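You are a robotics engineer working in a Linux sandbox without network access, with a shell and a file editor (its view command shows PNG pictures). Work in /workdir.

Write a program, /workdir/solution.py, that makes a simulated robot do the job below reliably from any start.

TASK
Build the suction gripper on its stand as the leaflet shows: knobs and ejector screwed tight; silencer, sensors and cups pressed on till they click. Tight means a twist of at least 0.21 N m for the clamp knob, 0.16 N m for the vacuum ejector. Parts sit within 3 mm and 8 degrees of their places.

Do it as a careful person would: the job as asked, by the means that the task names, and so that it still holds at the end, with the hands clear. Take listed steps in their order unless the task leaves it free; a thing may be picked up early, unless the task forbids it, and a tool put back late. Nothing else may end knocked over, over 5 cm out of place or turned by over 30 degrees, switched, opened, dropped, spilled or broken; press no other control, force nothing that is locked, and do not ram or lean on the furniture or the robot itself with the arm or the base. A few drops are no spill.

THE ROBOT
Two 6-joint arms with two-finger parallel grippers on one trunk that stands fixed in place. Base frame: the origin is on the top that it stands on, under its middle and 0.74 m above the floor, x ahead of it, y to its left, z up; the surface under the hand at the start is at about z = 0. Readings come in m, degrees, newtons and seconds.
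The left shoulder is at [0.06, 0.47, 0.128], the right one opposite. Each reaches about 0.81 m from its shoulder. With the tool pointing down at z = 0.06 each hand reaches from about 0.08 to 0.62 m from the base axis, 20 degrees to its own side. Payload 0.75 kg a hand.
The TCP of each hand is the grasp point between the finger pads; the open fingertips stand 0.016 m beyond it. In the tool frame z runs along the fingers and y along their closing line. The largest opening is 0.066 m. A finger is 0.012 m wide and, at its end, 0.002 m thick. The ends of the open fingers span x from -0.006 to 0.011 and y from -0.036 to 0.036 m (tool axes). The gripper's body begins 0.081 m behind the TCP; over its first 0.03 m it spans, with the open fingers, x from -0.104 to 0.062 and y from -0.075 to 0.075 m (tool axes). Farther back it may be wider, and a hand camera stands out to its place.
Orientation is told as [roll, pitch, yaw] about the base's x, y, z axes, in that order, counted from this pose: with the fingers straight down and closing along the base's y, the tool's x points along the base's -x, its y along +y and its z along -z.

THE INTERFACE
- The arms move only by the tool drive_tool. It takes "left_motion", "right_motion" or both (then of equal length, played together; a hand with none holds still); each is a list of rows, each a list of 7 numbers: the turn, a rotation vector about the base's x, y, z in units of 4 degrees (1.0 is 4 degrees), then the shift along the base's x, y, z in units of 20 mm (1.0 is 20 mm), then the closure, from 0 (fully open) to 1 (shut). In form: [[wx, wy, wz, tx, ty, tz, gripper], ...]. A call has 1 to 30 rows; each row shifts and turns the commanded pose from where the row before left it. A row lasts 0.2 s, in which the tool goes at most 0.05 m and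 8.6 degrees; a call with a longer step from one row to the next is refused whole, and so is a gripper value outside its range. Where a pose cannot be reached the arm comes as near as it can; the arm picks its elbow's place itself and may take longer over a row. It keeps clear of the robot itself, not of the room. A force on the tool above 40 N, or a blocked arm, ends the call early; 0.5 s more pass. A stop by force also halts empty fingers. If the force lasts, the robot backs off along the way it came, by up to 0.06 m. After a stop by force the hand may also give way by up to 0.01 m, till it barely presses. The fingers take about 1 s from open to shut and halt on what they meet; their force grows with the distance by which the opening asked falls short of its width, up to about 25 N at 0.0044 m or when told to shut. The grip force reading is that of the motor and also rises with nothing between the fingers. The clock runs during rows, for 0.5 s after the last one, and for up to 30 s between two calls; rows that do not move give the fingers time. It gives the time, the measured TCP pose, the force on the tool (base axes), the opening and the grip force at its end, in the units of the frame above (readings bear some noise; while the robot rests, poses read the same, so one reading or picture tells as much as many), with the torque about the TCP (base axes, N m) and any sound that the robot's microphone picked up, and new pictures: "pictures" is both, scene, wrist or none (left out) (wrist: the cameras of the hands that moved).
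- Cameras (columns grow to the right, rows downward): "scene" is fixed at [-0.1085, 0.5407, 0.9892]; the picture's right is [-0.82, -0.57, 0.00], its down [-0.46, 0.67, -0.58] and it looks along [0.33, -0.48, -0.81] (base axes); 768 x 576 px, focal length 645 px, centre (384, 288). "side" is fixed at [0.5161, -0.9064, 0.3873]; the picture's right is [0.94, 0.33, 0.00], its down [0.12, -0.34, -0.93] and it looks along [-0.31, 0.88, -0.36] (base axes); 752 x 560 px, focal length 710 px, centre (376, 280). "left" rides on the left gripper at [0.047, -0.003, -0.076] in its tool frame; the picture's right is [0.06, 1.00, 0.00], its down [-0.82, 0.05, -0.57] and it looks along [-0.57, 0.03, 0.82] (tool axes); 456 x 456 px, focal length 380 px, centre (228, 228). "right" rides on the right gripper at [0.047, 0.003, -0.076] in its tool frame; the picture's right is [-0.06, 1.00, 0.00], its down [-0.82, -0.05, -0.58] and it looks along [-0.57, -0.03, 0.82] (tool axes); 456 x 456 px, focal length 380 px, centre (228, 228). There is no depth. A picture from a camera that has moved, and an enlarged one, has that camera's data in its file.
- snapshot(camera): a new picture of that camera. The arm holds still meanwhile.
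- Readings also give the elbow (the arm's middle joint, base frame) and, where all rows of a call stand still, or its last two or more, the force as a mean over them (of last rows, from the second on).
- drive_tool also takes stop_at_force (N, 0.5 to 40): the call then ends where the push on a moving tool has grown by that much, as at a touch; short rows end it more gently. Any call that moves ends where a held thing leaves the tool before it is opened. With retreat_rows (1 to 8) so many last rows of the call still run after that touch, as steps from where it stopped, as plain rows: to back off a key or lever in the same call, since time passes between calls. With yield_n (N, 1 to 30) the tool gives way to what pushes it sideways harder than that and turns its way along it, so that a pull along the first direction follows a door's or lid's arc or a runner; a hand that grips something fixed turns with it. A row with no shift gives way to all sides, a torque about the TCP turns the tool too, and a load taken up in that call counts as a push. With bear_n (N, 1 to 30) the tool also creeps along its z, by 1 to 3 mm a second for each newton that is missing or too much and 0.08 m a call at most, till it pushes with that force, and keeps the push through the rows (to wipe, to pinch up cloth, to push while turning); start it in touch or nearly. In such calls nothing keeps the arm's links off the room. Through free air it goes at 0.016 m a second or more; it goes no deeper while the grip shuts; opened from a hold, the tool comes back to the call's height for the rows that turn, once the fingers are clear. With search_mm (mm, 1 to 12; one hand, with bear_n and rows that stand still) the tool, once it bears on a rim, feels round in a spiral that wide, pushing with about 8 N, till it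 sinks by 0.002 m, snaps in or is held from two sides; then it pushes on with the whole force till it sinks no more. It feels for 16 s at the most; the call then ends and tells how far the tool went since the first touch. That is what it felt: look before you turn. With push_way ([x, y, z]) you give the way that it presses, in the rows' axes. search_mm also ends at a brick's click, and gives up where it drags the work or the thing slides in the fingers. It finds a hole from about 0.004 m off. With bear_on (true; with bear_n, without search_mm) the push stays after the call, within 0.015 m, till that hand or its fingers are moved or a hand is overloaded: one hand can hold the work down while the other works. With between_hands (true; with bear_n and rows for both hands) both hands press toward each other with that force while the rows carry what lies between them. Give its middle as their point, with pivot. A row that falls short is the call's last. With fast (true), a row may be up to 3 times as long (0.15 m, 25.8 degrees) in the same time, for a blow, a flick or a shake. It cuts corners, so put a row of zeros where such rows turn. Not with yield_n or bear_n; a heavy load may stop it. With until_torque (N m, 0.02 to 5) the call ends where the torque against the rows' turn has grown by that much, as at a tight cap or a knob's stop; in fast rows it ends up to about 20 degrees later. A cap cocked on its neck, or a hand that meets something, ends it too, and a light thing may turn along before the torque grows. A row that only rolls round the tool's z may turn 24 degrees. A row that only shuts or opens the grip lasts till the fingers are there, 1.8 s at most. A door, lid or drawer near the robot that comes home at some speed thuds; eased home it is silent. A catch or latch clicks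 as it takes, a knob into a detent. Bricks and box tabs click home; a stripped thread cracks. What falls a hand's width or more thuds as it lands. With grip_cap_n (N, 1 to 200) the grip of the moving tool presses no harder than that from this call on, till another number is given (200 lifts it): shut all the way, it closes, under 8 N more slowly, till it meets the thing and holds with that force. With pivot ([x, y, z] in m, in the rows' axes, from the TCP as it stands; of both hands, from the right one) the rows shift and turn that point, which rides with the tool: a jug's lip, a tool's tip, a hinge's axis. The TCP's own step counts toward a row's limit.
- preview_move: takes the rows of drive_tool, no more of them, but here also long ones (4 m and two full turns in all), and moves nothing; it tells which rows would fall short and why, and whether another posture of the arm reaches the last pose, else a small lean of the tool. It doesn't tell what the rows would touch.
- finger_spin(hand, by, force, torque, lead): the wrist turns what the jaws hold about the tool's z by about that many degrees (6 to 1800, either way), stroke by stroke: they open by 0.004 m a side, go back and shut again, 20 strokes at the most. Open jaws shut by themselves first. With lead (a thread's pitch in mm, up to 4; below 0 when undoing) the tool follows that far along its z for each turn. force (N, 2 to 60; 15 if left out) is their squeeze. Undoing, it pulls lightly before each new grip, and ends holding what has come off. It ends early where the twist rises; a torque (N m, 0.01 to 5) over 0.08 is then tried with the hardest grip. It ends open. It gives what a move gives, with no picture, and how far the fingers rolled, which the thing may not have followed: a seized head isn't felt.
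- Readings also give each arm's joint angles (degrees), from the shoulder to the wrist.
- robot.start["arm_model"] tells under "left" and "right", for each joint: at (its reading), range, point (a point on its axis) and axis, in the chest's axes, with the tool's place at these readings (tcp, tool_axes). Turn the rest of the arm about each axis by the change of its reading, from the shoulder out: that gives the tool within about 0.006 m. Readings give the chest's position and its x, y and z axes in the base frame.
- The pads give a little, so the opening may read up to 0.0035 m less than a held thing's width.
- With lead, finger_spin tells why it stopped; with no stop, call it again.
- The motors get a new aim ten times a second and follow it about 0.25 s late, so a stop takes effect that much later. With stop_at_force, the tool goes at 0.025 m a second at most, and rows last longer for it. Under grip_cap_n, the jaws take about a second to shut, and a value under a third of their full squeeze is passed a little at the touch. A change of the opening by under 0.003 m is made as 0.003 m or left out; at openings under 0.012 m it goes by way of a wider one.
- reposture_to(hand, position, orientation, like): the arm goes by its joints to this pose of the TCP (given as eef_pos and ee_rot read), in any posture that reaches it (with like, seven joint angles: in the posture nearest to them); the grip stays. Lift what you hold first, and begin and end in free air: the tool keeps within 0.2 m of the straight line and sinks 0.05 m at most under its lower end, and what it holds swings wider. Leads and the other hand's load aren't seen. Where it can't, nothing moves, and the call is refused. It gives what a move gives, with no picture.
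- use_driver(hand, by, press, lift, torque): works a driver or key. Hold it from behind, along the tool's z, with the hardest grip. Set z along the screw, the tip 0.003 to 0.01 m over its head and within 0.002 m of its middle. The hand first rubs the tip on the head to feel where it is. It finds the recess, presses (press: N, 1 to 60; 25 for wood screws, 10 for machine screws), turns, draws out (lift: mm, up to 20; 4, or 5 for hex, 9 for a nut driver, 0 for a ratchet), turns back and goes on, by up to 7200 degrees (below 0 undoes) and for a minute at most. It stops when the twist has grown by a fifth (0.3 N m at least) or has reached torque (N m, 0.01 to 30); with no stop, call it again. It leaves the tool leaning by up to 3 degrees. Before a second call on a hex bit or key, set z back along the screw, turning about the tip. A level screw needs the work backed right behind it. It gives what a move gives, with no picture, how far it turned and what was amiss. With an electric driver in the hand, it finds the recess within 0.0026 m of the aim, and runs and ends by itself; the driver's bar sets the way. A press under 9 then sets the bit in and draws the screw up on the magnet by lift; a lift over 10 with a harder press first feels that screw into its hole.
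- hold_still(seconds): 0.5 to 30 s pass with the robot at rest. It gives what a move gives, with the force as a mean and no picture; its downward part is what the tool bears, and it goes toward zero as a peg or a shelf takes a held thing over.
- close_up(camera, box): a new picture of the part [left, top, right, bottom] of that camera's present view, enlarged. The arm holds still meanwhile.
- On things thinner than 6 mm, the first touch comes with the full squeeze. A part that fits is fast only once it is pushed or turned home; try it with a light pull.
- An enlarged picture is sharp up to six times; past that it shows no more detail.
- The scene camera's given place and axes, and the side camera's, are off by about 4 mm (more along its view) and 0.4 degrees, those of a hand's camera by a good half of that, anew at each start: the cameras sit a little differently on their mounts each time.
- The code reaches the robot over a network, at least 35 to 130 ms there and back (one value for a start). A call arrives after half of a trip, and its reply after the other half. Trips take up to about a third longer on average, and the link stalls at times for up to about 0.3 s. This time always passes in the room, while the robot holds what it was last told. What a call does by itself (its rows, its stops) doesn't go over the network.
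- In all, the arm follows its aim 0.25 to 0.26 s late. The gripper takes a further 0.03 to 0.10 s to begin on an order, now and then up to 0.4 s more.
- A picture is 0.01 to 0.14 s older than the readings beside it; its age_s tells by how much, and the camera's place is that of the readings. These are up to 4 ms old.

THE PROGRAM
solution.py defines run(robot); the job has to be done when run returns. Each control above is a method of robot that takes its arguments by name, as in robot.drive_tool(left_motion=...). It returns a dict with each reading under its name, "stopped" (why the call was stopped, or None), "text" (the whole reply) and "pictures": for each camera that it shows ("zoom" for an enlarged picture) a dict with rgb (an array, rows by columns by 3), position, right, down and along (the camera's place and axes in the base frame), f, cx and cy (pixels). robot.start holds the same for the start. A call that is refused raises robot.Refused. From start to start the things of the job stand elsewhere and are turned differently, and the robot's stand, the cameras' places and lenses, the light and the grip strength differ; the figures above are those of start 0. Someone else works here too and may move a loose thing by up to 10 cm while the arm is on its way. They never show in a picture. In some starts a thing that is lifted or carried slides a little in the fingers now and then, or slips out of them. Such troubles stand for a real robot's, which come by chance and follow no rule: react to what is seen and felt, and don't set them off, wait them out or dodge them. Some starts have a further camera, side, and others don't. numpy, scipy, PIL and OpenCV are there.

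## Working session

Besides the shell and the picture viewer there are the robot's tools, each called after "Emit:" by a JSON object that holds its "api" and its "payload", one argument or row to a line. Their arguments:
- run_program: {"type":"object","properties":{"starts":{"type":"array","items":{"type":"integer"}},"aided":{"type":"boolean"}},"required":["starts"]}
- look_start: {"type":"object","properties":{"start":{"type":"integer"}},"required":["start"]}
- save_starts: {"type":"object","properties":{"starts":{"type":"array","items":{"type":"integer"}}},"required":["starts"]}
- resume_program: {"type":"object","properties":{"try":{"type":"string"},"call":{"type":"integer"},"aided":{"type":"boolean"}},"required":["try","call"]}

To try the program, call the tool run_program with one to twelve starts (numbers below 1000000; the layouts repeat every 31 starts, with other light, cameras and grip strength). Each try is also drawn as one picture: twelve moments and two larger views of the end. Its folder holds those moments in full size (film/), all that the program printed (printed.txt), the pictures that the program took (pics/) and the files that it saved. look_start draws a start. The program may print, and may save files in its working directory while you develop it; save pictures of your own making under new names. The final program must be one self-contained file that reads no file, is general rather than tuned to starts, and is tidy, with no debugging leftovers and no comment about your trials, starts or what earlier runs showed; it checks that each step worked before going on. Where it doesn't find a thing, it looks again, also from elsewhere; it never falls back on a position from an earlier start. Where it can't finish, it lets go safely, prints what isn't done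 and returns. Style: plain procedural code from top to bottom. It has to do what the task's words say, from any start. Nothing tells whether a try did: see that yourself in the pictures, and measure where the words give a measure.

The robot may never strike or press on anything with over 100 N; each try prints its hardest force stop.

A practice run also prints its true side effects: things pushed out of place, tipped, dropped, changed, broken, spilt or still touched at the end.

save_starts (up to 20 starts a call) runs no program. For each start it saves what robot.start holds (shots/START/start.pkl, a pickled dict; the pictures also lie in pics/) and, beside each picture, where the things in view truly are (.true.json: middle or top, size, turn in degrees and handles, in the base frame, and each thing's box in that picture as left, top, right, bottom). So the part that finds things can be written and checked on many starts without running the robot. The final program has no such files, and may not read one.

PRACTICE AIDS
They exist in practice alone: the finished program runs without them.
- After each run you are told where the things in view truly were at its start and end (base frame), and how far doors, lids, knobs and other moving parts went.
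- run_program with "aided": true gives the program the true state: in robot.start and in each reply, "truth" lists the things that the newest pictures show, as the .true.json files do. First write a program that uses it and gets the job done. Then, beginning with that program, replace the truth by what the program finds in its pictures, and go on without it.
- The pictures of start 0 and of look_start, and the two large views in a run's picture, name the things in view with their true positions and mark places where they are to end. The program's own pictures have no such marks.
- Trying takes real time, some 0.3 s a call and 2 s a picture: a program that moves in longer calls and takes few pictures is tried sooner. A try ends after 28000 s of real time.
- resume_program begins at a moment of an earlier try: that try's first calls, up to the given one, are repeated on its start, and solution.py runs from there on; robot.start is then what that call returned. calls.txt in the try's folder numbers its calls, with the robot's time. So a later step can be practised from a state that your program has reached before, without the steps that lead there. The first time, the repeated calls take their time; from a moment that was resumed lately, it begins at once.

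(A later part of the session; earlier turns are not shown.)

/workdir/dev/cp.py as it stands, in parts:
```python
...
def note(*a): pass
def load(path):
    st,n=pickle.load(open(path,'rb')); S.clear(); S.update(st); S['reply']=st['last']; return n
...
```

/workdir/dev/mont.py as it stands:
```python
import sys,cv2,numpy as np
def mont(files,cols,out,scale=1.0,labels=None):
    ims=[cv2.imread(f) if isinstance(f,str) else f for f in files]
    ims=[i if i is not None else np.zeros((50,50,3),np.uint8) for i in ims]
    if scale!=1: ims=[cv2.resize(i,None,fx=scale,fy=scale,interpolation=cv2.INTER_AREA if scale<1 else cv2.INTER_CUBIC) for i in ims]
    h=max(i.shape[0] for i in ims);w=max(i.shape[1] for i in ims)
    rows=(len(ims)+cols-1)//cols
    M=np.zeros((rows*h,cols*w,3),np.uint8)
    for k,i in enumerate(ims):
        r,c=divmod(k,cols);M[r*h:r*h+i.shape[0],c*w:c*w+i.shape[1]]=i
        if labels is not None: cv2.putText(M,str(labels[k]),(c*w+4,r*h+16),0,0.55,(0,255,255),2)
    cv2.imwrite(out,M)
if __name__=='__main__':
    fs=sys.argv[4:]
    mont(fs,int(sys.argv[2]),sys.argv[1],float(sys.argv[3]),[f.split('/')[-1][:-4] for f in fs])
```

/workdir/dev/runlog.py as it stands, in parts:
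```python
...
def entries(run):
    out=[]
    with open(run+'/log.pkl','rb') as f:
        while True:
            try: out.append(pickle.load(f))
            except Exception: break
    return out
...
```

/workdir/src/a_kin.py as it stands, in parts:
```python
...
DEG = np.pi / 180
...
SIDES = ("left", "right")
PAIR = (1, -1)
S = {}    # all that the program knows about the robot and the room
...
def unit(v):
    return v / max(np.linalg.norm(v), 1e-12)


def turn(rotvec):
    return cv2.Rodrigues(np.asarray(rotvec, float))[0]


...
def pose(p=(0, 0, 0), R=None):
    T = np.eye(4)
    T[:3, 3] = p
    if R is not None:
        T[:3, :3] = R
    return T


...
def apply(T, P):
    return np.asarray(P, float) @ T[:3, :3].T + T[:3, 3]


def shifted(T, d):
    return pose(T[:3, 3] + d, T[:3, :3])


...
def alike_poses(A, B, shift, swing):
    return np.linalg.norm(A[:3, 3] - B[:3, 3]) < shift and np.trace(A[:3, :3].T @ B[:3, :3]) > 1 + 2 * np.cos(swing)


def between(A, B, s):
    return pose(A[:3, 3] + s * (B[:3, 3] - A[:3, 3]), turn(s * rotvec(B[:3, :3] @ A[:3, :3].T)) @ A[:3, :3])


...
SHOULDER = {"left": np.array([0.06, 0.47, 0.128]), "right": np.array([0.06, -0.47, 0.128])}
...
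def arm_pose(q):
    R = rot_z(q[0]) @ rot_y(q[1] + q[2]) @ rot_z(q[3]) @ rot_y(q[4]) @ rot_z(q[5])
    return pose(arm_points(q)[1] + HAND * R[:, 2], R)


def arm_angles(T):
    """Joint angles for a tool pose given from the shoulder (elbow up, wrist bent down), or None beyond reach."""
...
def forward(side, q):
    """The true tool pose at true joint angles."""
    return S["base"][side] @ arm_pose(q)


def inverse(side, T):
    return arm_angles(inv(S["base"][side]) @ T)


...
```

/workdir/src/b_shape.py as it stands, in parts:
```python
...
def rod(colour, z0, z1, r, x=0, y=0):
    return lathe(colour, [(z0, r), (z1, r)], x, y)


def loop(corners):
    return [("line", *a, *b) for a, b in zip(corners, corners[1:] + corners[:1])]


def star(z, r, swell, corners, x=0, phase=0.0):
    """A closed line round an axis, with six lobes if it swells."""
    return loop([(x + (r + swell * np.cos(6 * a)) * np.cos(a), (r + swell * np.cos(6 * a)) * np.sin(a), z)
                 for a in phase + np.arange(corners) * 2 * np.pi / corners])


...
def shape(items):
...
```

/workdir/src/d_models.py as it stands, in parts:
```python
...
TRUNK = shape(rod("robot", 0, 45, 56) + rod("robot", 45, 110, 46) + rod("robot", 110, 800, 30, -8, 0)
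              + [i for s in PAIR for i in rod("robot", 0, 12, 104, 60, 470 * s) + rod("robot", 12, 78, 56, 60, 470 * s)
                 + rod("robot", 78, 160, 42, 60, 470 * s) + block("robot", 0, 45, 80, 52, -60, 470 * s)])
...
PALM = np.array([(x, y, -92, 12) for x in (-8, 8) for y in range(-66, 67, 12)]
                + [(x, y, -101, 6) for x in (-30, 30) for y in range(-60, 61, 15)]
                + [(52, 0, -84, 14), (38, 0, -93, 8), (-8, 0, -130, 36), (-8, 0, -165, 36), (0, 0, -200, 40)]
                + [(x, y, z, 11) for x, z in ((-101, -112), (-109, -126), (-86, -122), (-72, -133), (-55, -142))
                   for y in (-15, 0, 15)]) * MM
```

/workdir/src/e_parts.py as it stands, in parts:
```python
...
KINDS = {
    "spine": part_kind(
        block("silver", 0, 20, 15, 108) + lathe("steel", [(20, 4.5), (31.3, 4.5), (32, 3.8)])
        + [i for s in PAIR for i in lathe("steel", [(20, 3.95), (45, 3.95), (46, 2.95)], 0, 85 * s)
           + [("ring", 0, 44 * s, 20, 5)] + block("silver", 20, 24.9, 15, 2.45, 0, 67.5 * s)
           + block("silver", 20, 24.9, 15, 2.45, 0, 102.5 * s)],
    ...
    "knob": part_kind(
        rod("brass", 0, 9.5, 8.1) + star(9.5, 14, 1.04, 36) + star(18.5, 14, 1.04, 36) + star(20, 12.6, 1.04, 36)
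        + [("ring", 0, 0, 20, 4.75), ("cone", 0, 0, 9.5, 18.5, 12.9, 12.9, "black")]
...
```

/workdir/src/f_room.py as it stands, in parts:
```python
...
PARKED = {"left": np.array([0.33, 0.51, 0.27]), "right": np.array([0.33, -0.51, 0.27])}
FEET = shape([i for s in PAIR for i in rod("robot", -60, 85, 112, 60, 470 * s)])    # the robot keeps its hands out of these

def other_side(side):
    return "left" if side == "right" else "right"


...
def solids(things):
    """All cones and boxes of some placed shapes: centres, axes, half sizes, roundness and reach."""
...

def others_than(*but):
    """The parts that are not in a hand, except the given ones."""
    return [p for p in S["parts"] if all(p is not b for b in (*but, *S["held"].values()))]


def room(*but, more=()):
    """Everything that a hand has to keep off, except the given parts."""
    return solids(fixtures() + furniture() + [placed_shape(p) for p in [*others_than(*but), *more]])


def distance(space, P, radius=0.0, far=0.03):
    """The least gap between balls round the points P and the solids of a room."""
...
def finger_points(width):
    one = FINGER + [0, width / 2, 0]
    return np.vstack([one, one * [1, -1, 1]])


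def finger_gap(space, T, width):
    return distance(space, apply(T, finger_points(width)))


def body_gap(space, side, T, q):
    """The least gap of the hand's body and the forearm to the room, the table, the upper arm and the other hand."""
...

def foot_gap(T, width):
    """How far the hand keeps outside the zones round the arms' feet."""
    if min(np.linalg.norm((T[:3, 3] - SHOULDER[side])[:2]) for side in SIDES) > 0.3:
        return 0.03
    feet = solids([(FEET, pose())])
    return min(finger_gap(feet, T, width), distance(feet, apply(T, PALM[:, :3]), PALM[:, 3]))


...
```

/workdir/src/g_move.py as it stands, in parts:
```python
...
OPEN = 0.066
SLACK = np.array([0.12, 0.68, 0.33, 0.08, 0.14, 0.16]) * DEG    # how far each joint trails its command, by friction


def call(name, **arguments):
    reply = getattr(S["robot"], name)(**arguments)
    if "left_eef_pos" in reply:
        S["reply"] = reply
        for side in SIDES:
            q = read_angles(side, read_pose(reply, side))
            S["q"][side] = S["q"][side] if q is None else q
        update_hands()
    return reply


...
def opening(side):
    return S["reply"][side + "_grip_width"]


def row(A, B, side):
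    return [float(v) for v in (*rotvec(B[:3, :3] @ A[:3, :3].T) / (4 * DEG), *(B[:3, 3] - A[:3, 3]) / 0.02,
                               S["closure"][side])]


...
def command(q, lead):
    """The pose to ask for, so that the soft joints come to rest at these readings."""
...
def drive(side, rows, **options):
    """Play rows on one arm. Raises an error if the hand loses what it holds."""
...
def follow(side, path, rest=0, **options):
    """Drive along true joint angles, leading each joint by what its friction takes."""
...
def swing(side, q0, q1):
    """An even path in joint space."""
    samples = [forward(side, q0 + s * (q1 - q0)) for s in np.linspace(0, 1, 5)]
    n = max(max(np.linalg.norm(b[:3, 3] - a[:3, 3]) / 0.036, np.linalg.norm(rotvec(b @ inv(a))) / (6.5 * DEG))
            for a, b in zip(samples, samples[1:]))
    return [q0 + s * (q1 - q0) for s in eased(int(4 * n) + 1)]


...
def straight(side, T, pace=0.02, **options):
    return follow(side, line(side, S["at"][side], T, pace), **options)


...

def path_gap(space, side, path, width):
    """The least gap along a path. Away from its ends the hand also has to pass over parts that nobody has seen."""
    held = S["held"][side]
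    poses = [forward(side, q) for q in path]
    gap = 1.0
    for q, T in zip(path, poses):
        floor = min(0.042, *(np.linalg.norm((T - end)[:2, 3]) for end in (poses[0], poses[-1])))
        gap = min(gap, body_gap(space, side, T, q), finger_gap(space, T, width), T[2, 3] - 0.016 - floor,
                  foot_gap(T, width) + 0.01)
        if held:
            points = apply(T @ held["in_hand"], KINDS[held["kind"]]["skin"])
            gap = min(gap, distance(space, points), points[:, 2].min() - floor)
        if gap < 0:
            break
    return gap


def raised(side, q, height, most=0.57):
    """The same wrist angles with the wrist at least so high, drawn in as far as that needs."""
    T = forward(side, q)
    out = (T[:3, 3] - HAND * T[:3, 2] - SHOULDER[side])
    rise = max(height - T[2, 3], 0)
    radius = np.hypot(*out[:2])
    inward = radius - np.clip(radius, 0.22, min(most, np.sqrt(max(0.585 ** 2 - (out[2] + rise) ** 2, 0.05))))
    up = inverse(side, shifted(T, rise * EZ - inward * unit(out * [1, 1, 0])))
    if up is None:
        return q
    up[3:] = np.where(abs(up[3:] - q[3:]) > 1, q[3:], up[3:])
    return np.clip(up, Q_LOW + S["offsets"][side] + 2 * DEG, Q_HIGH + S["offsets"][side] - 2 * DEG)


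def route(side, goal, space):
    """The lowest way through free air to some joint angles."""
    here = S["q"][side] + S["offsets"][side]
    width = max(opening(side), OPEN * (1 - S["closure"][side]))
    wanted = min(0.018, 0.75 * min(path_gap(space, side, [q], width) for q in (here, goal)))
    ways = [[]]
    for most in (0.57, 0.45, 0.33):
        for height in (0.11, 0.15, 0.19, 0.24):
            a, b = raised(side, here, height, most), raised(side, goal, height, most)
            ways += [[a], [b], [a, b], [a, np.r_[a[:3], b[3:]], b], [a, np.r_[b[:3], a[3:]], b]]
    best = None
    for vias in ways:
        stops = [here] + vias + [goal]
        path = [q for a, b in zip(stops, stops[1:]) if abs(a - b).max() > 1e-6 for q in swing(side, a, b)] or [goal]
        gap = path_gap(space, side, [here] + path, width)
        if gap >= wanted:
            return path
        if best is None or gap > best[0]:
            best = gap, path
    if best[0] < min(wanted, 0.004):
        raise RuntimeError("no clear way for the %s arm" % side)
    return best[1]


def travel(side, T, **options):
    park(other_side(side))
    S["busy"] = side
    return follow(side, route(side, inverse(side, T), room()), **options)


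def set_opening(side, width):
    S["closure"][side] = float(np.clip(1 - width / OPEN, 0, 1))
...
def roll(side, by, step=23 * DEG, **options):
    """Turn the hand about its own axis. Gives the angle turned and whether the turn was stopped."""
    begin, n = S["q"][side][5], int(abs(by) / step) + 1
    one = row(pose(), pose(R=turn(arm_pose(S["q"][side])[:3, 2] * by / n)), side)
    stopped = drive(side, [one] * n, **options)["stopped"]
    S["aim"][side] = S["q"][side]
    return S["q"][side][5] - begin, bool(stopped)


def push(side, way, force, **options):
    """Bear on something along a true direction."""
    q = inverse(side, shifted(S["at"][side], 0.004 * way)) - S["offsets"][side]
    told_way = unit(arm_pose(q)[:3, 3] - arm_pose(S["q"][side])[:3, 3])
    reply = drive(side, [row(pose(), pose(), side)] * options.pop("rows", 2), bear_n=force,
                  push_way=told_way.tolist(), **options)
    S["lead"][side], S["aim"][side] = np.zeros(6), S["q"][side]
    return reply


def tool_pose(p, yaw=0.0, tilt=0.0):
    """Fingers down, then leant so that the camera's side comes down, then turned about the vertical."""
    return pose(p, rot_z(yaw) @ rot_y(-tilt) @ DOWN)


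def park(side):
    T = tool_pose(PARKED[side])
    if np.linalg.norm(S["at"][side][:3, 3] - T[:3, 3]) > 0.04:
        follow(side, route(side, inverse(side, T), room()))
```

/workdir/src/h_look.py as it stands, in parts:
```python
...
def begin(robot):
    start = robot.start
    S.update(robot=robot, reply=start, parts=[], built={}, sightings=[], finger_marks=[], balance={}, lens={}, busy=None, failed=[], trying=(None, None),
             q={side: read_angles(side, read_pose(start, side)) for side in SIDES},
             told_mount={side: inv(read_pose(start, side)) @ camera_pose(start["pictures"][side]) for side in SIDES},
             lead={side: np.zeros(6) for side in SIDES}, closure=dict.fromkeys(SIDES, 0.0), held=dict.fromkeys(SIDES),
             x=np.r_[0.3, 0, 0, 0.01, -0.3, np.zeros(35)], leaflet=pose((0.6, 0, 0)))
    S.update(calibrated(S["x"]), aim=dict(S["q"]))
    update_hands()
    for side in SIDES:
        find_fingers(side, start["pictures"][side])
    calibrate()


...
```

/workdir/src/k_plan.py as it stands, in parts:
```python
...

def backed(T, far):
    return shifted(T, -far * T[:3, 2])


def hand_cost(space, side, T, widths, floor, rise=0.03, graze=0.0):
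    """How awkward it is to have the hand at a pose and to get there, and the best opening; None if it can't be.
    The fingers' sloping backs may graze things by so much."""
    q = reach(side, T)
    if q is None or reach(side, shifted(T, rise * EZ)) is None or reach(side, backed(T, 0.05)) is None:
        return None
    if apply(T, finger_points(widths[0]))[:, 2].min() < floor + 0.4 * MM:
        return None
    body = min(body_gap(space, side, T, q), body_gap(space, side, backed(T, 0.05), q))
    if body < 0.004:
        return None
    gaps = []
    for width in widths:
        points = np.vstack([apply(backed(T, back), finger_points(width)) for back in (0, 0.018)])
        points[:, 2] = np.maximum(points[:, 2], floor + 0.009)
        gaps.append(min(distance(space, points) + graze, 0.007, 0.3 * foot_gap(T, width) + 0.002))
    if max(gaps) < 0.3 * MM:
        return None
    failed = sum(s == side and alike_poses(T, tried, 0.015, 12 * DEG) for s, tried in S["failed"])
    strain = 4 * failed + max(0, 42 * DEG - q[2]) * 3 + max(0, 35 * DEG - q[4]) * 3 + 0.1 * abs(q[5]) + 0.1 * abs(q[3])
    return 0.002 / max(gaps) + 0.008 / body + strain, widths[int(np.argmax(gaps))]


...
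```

View /workdir/start0/pics/000_scene.png

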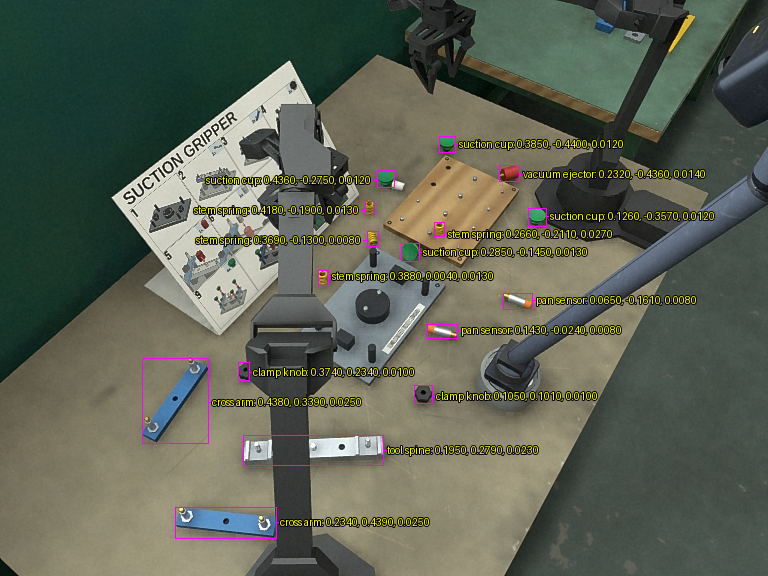

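```bash
cd /workdir && cat dev/seat1.py | head -40; grep -n "robot's body\|out of reach" runs/016_*/notes.txt | cut -c1-200 | head; tail -5 runs/016_start4/notes.txt | cut -c1-200; cat dev/cp.py dev/util.py dev/show.py
```

```text
from runlog import *
import sys
def setup(run,v):
    cps=sorted(int(f.split('_')[-1][:-4]) for f in glob.glob(run+'/cp_*.pkl'))
    st=pickle.load(open(run+'/cp_%d.pkl'%[c for c in cps if c<=v['n']][-1],'rb'))[0]; S.update(st); S['parts']=v['parts']
if __name__=='__main__':
  for run in sys.argv[1:]:
    run='runs/'+run; V=run_views(run)
    steps=[(int(l.split()[0]),int(l.split()[4])) for l in open(run+'/notes.txt') if '=== STEP' in l]
    seats=[int(l.split()[0]) for l in open(run+'/notes.txt') if ' seat ' in l[:20]]
    for n in seats:
        step=[s for c,s in steps if c<n][-1]
        if step<9: continue
        vs=[v for v in V if v['n'] in (n-1,n)]
        if len(vs)<2: continue
        setup(run,vs[0]); views=[full(v) for v in vs]
        T=S['built'][STEPS[step][1]]['T']; seat=seat_pose(step); out=[]
        things=[t for t in in_the_way(views,KINDS['cross arm']['model'],T) if abs(t[1]-T).max()>1e-6]
        for phase in (np.pi/6,0,None):
            model=shape(block("blue", 0, 12, 73, 13) + [("ring", 0, 0, 12, 4.45)]
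              + [i for x in (-58, 58) for i in lathe("steel", [(16, 4.95), (41.9, 4.95), (43, 3.85)], x)
              + lathe("brass", [(43, 3.5), (49.7, 3.5), (51, 2.35)], x) + [("cone", x, 0, 12, 16, 8.2, 8.2, "steel")]
              + ([] if phase is None else star(12, 9.4, 0, 6, x, phase) + star(16, 9.4, 0, 6, x, phase))])
            prior=belief(seat[:3,3],(1.5,1.5,.5),(.3,.3,1.))
            starts=[T]+[s for _,s in slide(views[0],model,T,10,things)]
            rough,a0=max((fit(views[:1],model,s,prior,things,mean=T) for s in starts),key=lambda f:f[1])[:2]
            f,a,c,_=fit(views,model,rough,prior,things,reaches=(5,3,2,1.5,1.5),mean=T)
            out.append('%.2f %.2f %s'%(a0,a,(((f@inv(T)@seat)[:3,3]-seat[:3,3])*1000).round(1)))
        print(n,step,' | '.join(out))
runs/016_start24/notes.txt:23:  41  122.5 TROUBLE the left arm was stopped: out of reach
runs/016_start24/notes.txt:615: 680 1284.0 TROUBLE a straight move is out of reach
runs/016_start24/notes.txt:632:    raise RuntimeError("a straight move is out of reach")
runs/016_start24/notes.txt:633:RuntimeError: a straight move is out of reach
runs/016_start24/notes.txt:675:    raise RuntimeError("a straight move is out of reach")
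runs/016_start24/notes.txt:676:RuntimeError: a straight move is out of reach
runs/016_start4/notes.txt:371:RuntimeError: the right arm was stopped: out of reach
runs/016_start4/notes.txt:422:RuntimeError: the right arm was stopped: out of reach
runs/016_start4/notes.txt:473:RuntimeError: the right arm was stopped: out of reach
runs/016_start4/notes.txt:524:RuntimeError: the right arm was stopped: out of reach
  File "solution.py", line 831, in route
    raise RuntimeError("no clear way for the %s arm" % side)
RuntimeError: no clear way for the right arm

 467  792.9 checkpoint
from runlog import *
import sys
def note(*a): pass
def load(path):
    st,n=pickle.load(open(path,'rb')); S.clear(); S.update(st); S['reply']=st['last']; return n
def show(p): return p and '%s%+d/%d%s(%.1f)'%(p['side'][0],round(p['hold'][0]/DEG),p['hold'][2]*1000,'>%d,%d,t%d'%(*(p['spot'][:2,3]*100),tilt_of(p['spot'])/DEG) if 'spot' in p else '',p['cost'])
def parts():
    for p in S['parts']: print(p['kind'],(middle(p)*1000).round(),round(tilt_of(p['T'])/DEG),round(p['merit'],2),p['seated'])
import json,cv2,numpy as np,pickle,glob,sys,os
sys.path.insert(0,'/workdir/dev')
from mont import mont
np.set_printoptions(precision=4,suppress=True,linewidth=170)
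def load(path):
    p=json.load(open(path[:-4]+'.json'))
    for k in('position','right','down','along'): p[k]=np.array(p[k])
    p['rgb']=cv2.imread(path)[:,:,::-1].copy()
    return p
def ray(p,u,v): return p['along']+p['right']*(u-p['cx'])/p['f']+p['down']*(v-p['cy'])/p['f']
def onz(p,u,v,z):
    d=ray(p,u,v); return p['position']+d*(z-p['position'][2])/d[2]
def height(p,u,v,xy):
    d=ray(p,u,v); t=np.dot(np.array(xy[:2])-p['position'][:2],d[:2])/np.dot(d[:2],d[:2]); return p['position'][2]+t*d[2]
from runlog import *
import sys
def overlay(run,n,scale=2):
    out=[]; V=run_views(run)
    for i,v in enumerate(V):
        if v['n'] in n:
            w=full(v); parts=v['parts']
            items=[(STAND,v['fx']['stand'],(0,255,255))]+[(KINDS[p['kind']]['model'],p['T'],(255,0,255)) for p in parts]
            im=draw(w,items,scale); cv2.putText(im,'%d'%v['n'],(4,20),0,.7,(0,255,0),2); out.append(im)
    return out
if __name__=='__main__':
    ims=overlay(sys.argv[1],list(map(int,sys.argv[3:])),float(sys.argv[2])); c=int(1900//ims[0].shape[1])
    c=min(c,len(ims)); ims+=[0*ims[0]]*(-len(ims)%c); cv2.imwrite('tmp/a.png',np.vstack([np.hstack(ims[i:i+c]) for i in range(0,len(ims),c)]))
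```

```bash
cd /workdir/dev && python3 - <<'E'
from cp import *
import re
for run in ('016_start4','016_start24'):
    run='../runs/'+run
    load(sorted(glob.glob(run+'/cp_*.pkl'),key=lambda f:int(f.split('_')[-1][:-4]))[0])
    E=entries(run); trunk=solids([(TRUNK,pose())])
    for e in E:
        if e[0]=='call' and 'out of reach' in e[4]['text']:
            side='left' if 'left_motion' in e[3] else 'right'; T=e[5][side]
            print(e[1],side,(T[:3,3]*1000).round(),'palm',round(distance(trunk,apply(T,PALM[:,:3]),PALM[:,3],.1)*1000),'fing',round(distance(trunk,apply(T,finger_points(.03)),0,.1)*1000),[l for l in e[4]['text'].split('\n') if 'reach' in l][0][:260])
E
```

```text
451 right [202. 135.  45.] palm 17 fing 100 right hand out of reach, approached as far as the arm can: row 2 (row 2: the arm would meet the robot's body; short by 0.01 m and 0.0 degrees)
453 right [202. 134.  45.] palm 17 fing 100 right hand out of reach, approached as far as the arm can: row 1 (row 1: the arm would meet the robot's body; short by 0.012 m and 0.0 degrees)
455 right [201. 134.  45.] palm 17 fing 100 right hand out of reach, approached as far as the arm can: row 1 (row 1: the arm would meet the robot's body; short by 0.012 m and 0.0 degrees)
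457 right [201. 134.  46.] palm 17 fing 100 right hand out of reach, approached as far as the arm can: row 1 (row 1: the arm would meet the robot's body; short by 0.011 m and 0.0 degrees)
459 right [201. 134.  46.] palm 17 fing 100 right hand out of reach, approached as far as the arm can: row 1 (row 1: the arm would meet the robot's body; short by 0.012 m and 0.0 degrees)
461 right [201. 134.  46.] palm 17 fing 100 right hand out of reach, approached as far as the arm can: row 1 (row 1: the arm would meet the robot's body; short by 0.012 m and 0.0 degrees)
463 right [201. 134.  47.] palm 17 fing 100 right hand out of reach, approached as far as the arm can: row 1 (row 1: the arm would meet the robot's body; short by 0.011 m and 0.0 degrees)
465 right [200. 133.  47.] palm 17 fing 100 right hand out of reach, approached as far as the arm can: row 1 (row 1: the arm would meet the robot's body; short by 0.011 m and 0.0 degrees)
467 right [200. 134.  47.] palm 17 fing 100 right hand out of reach, approached as far as the arm can: row 1 (row 1: the arm would meet the robot's body; short by 0.012 m and 0.0 degrees)
41 left [113. 318.  49.] palm 48 fing 44 left hand out of reach, approached as far as the arm can: row 4 (row 4: the arm would meet the robot's body; short by 0.01 m and 0.0 degrees)
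461 right [319. 105.  87.] palm 100 fing 100 right hand out of reach, approached as far as the arm can: row 1 (row 1: the arm can't take that pose from this posture; short by 0.0 m and 4.0 degrees)
```

```bash
cd /workdir && cp -r src src_bak_0130 && python3 - <<'E'
import re
def sub(path,old,new,n=1):
    s=open(path).read(); assert s.count(old)>=1,(path,old); open(path,'w').write(s.replace(old,new,n))
# models
sub('src/e_parts.py','''[("cone", x, 0, 12, 16, 8.2, 8.2, "steel")]
           + star(12, 9.4, 0, 6, x, np.pi / 6) + star(16, 9.4, 0, 6, x, np.pi / 6)],''','''[("cone", x, 0, 12, 16, 8.2, 8.2, "steel")]],''')
sub('src/e_parts.py','star(9.5, 14, 1.04, 36) + star(18.5, 14, 1.04, 36) + star(20, 12.6, 1.04, 36)','star(9.5, 14) + star(18.5, 14) + star(20, 12.6)')
sub('src/b_shape.py','''def star(z, r, swell, corners, x=0, phase=0.0):
    """A closed line round an axis, with six lobes if it swells."""
    return loop([(x + (r + swell * np.cos(6 * a)) * np.cos(a), (r + swell * np.cos(6 * a)) * np.sin(a), z)
                 for a in phase + np.arange(corners) * 2 * np.pi / corners])''','''def star(z, r, swell=1.04):
    """A closed line with six lobes round the axis."""
    return loop([((r + swell * np.cos(6 * a)) * np.cos(a), (r + swell * np.cos(6 * a)) * np.sin(a), z)
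                 for a in np.arange(0, 360, 10) * DEG])''')
# keep-out
sub('src/f_room.py','''FEET = shape([i for s in PAIR for i in rod("robot", -60, 85, 112, 60, 470 * s)])    # the robot keeps its hands out of these''',
'''# The robot keeps its hands out of these zones round its arms' feet and its trunk.
KEEP_OUT = shape([i for s in PAIR for i in rod("robot", -60, 85, 112, 60, 470 * s)]
                 + rod("robot", -60, 110, 76) + rod("robot", 110, 800, 55, -8, 0))''')
sub('src/f_room.py','''def foot_gap(T, width):
    """How far the hand keeps outside the zones round the arms' feet."""
    if min(np.linalg.norm((T[:3, 3] - SHOULDER[side])[:2]) for side in SIDES) > 0.3:
        return 0.03
    feet = solids([(FEET, pose())])
    return min(finger_gap(feet, T, width), distance(feet, apply(T, PALM[:, :3]), PALM[:, 3]))''','''def own_gap(T, width):
    """How far the hand stays outside the robot's own zones."""
    return min(finger_gap(OWN_ZONES, T, width), distance(OWN_ZONES, apply(T, PALM[:, :3]), PALM[:, 3]))''')
sub('src/f_room.py','''def others_than(*but):''','''OWN_ZONES = solids([(KEEP_OUT, pose())])


def others_than(*but):''')
sub('src/k_plan.py','''    gaps = []
    for width in widths:''','''    gaps, own = [], min(own_gap(T, widths[-1]), own_gap(backed(T, 0.05), widths[-1]) + 0.005)
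    for width in widths:''')
sub('src/k_plan.py','0.3 * foot_gap(T, width) + 0.002','0.3 * own + 0.002')
sub('src/g_move.py','foot_gap(T, width) + 0.01','own_gap(T, width) + 0.01')
# moving
sub('src/g_move.py','''    reply = getattr(S["robot"], name)(**arguments)
''','''    try:
        reply = getattr(S["robot"], name)(**arguments)
    except S["robot"].Refused as refusal:
        raise RuntimeError("the robot refused: %s" % refusal)
    S["snaps"] += "snap" in str(reply.get("heard"))
''')
sub('src/g_move.py','''by friction

''','''by friction
STIFFNESS = np.array([43, 265, 227, 10.4, 37, 10.4])    # of each joint, in N m a radian

''')
sub('src/g_move.py','''    wanted = min(0.018, 0.75 * min(path_gap(space, side, [q], width) for q in (here, goal)))
    ways = [[]]''','''    first, last = (path_gap(space, side, [q], width) for q in (here, goal))
    wanted = min(0.018, 0.75 * max(first, 0.002), 0.75 * last)
    ways = [[]]''')
sub('src/g_move.py','''        gap = path_gap(space, side, [here] + path, width)
''','''        away = [q for q in path if not alike_poses(forward(side, q), S["at"][side], 0.03, 20 * DEG)]
        gap = path_gap(space, side, [here] + path if first > 0.002 else away + [goal], width)
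''')
sub('src/g_move.py','''    one = row(pose(), pose(R=turn(arm_pose(S["q"][side])[:3, 2] * by / n)), side)
''','''    one = row(pose(), pose(R=turn(command(S["q"][side], S["lead"][side])[:3, 2] * by / n)), side)
''')
sub('src/g_move.py','''def push(side, way, force, **options):
    """Bear on something along a true direction."""
    q = inverse(side, shifted(S["at"][side], 0.004 * way)) - S["offsets"][side]
    told_way = unit(arm_pose(q)[:3, 3] - arm_pose(S["q"][side])[:3, 3])
    reply = drive(side, [row(pose(), pose(), side)] * options.pop("rows", 2), bear_n=force,
                  push_way=told_way.tolist(), **options)
    S["lead"][side], S["aim"][side] = np.zeros(6), S["q"][side]
    return reply
''','''def bearing(side):
    """How hard the hand pushes down, the joints' friction included."""
    return S["reply"].get(side + "_mean force", S["reply"][side + "_force"])[2]


def twist(side):
    """How hard the hand twists about its own axis."""
    return -np.array(S["reply"][side + "_wrist_torque"]) @ arm_pose(S["q"][side])[:3, 2]


def feel_round(side, way):
    """Bear lightly along a true direction and feel round in a small spiral till the held part sinks."""
    q = inverse(side, shifted(S["at"][side], 0.004 * way))
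    if q is not None:
        told_way = unit(arm_pose(q - S["offsets"][side])[:3, 3] - arm_pose(S["q"][side])[:3, 3])
        drive(side, [row(pose(), pose(), side)] * 2, bear_n=6, search_mm=3, push_way=told_way.tolist())
        S["lead"][side], S["aim"][side] = np.zeros(6), S["q"][side]


def press(side, point, way, forces):
    """Press a point of the hand ever harder along a true direction till something snaps, then ease off.
    Each joint is led by what its share of the force bends it, so the push stays straight."""
    q, snaps, begin = S["q"][side], S["snaps"], apply(S["at"][side], point)
    levers = np.array([apply(forward(side, q + S["offsets"][side] + 1e-6 * e), point) - begin for e in np.eye(6)]) / 1e-6
    slack = arm_angles(command(q, np.zeros(6)))
    asked = command(S["aim"][side], S["lead"][side])
    for force in (*forces, 0):
        if force and (S["snaps"] > snaps or bearing(side) > 35 or np.linalg.norm(apply(S["at"][side], point) - begin) > 0.008):
            continue
        ahead = arm_pose(slack + levers @ way * force / STIFFNESS)
        rows = [row(between(asked, ahead, i / 3), between(asked, ahead, (i + 1) / 3), side) for i in range(3)]
        stopped = drive(side, rows + [row(ahead, ahead, side)] * 3)["stopped"]
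        note('press', force, np.array(S["reply"].get(side + "_mean force", [0])), (apply(S["at"][side], point) - begin) * 1000, S["snaps"] - snaps)
        if stopped:
            return
        asked = ahead
    S["lead"][side], S["aim"][side] = np.zeros(6), q
''')
sub('src/h_look.py','''    S.update(robot=robot, reply=start, parts=[], built={}, sightings=[], finger_marks=[], balance={}, lens={}, busy=None, failed=[], trying=(None, None),
''','''    S.update(robot=robot, reply=start, parts=[], built={}, sightings=[], finger_marks=[], balance={}, lens={},
             busy="right", failed=[], trying=(None, None), snaps=0,
''')
E
sed -n '/^def route/,/^def travel/p' src/g_move.py
```

```text
def route(side, goal, space):
    """The lowest way through free air to some joint angles."""
    here = S["q"][side] + S["offsets"][side]
    width = max(opening(side), OPEN * (1 - S["closure"][side]))
    first, last = (path_gap(space, side, [q], width) for q in (here, goal))
    wanted = min(0.018, 0.75 * max(first, 0.002), 0.75 * last)
    ways = [[]]
    for most in (0.57, 0.45, 0.33):
        for height in (0.11, 0.15, 0.19, 0.24):
            a, b = raised(side, here, height, most), raised(side, goal, height, most)
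            ways += [[a], [b], [a, b], [a, np.r_[a[:3], b[3:]], b], [a, np.r_[b[:3], a[3:]], b]]
    best = None
    for vias in ways:
        stops = [here] + vias + [goal]
        path = [q for a, b in zip(stops, stops[1:]) if abs(a - b).max() > 1e-6 for q in swing(side, a, b)] or [goal]
        away = [q for q in path if not alike_poses(forward(side, q), S["at"][side], 0.03, 20 * DEG)]
        gap = path_gap(space, side, [here] + path if first > 0.002 else away + [goal], width)
        if gap >= wanted:
            return path
        if best is None or gap > best[0]:
            best = gap, path
    if best[0] < min(wanted, 0.004):
        raise RuntimeError("no clear way for the %s arm" % side)
    return best[1]


def travel(side, T, **options):
```

```bash
cd /workdir && python3 - <<'E'
import re
s=open('src/g_move.py').read()
a=s.index('def path_gap('); b=s.index('def raised(')
s=s[:a]+'''def arm_gap(space, side, q, width, floor=0.0):
    """The least gap of an arm and what it holds to the room and to a level over the table."""
    T, held = forward(side, q), S["held"][side]
    gap = min(body_gap(space, side, T, q), finger_gap(space, T, width), T[2, 3] - 0.016 - floor, own_gap(T, width) + 0.012)
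    if held:
        points = apply(T @ held["in_hand"], KINDS[held["kind"]]["skin"])
        gap = min(gap, distance(space, points), points[:, 2].min() - floor)
    return gap


def is_clear(space, side, path, width, ends, margin):
    """Whether a path keeps a margin to everything, which may shrink towards its ends: (place, gap there).
    Away from them the hand also has to pass over parts that nobody has seen."""
    for q in path:
        p = forward(side, q)[:3, 3]
        floor = min(0.042, *(np.linalg.norm((p - end)[:2]) for end, _ in ends))
        wanted = min(margin, *(gap - 0.25 * abs(gap) - 0.001 + 0.1 * np.linalg.norm(p - end) for end, gap in ends))
        if arm_gap(space, side, q, width, floor) < wanted:
            return False
    return True


'''+s[b:]
a=s.index('def route('); b=s.index('def travel(')
s=s[:a]+'''def route(side, goal, space):
    """The lowest way through free air to some joint angles."""
    here = S["q"][side] + S["offsets"][side]
    width = max(opening(side), OPEN * (1 - S["closure"][side]))
    ends = [(forward(side, q)[:3, 3], arm_gap(space, side, q, width)) for q in (here, goal)]
    ways = [[]]
    for most in (0.57, 0.45, 0.33):
        for height in (0.11, 0.15, 0.19, 0.24):
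            a, b = raised(side, here, height, most), raised(side, goal, height, most)
            ways += [[a], [b], [a, b], [a, np.r_[a[:3], b[3:]], b], [a, np.r_[b[:3], a[3:]], b]]
    for margin in (0.018, 0.009, 0.004) if ends[1][1] > 0 else ():
        for vias in ways:
            stops = [here] + vias + [goal]
            path = [q for a, b in zip(stops, stops[1:]) if abs(a - b).max() > 1e-6 for q in swing(side, a, b)] or [goal]
            if is_clear(space, side, path, width, ends, margin):
                return path
    raise RuntimeError("there is no clear way for the %s arm" % side)


'''+s[b:]
s=s.replace('''    park(other_side(side))
    S["busy"] = side
    return follow(side, route(side, inverse(side, T), room()), **options)
''','''    park(other_side(side))
    S["busy"], goal = side, inverse(side, T)
    if goal is None:
        raise RuntimeError("a place is out of the %s arm's reach" % side)
    return follow(side, route(side, goal, room()), **options)
''')
s=s.replace('''def park(side):
    T = tool_pose(PARKED[side])
    if np.linalg.norm(S["at"][side][:3, 3] - T[:3, 3]) > 0.04:
''','''def backed(T, far):
    return shifted(T, -far * T[:3, 2])


def park(side):
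    T = tool_pose(PARKED[side])
    if np.linalg.norm(S["at"][side][:3, 3] - T[:3, 3]) > 0.04:
        S["busy"] = side
''')
open('src/g_move.py','w').write(s)
s=open('src/k_plan.py').read()
s=s.replace('''def backed(T, far):
    return shifted(T, -far * T[:3, 2])


''','')
open('src/k_plan.py','w').write(s)
E
grep -n "path_gap" src/*.py dev/*.py | cut -c1-170
```

```text
src/h_look.py:177:        if path_gap(space, side, [q], OPEN) > 0.015:
src/j_survey.py:67:        if path_gap(room(), side, [q], OPEN) > 0.02:
src/n_main.py:79:    elif path_gap(room(), side, [inverse(side, S["at"][side])], OPEN) < 0.01:
```

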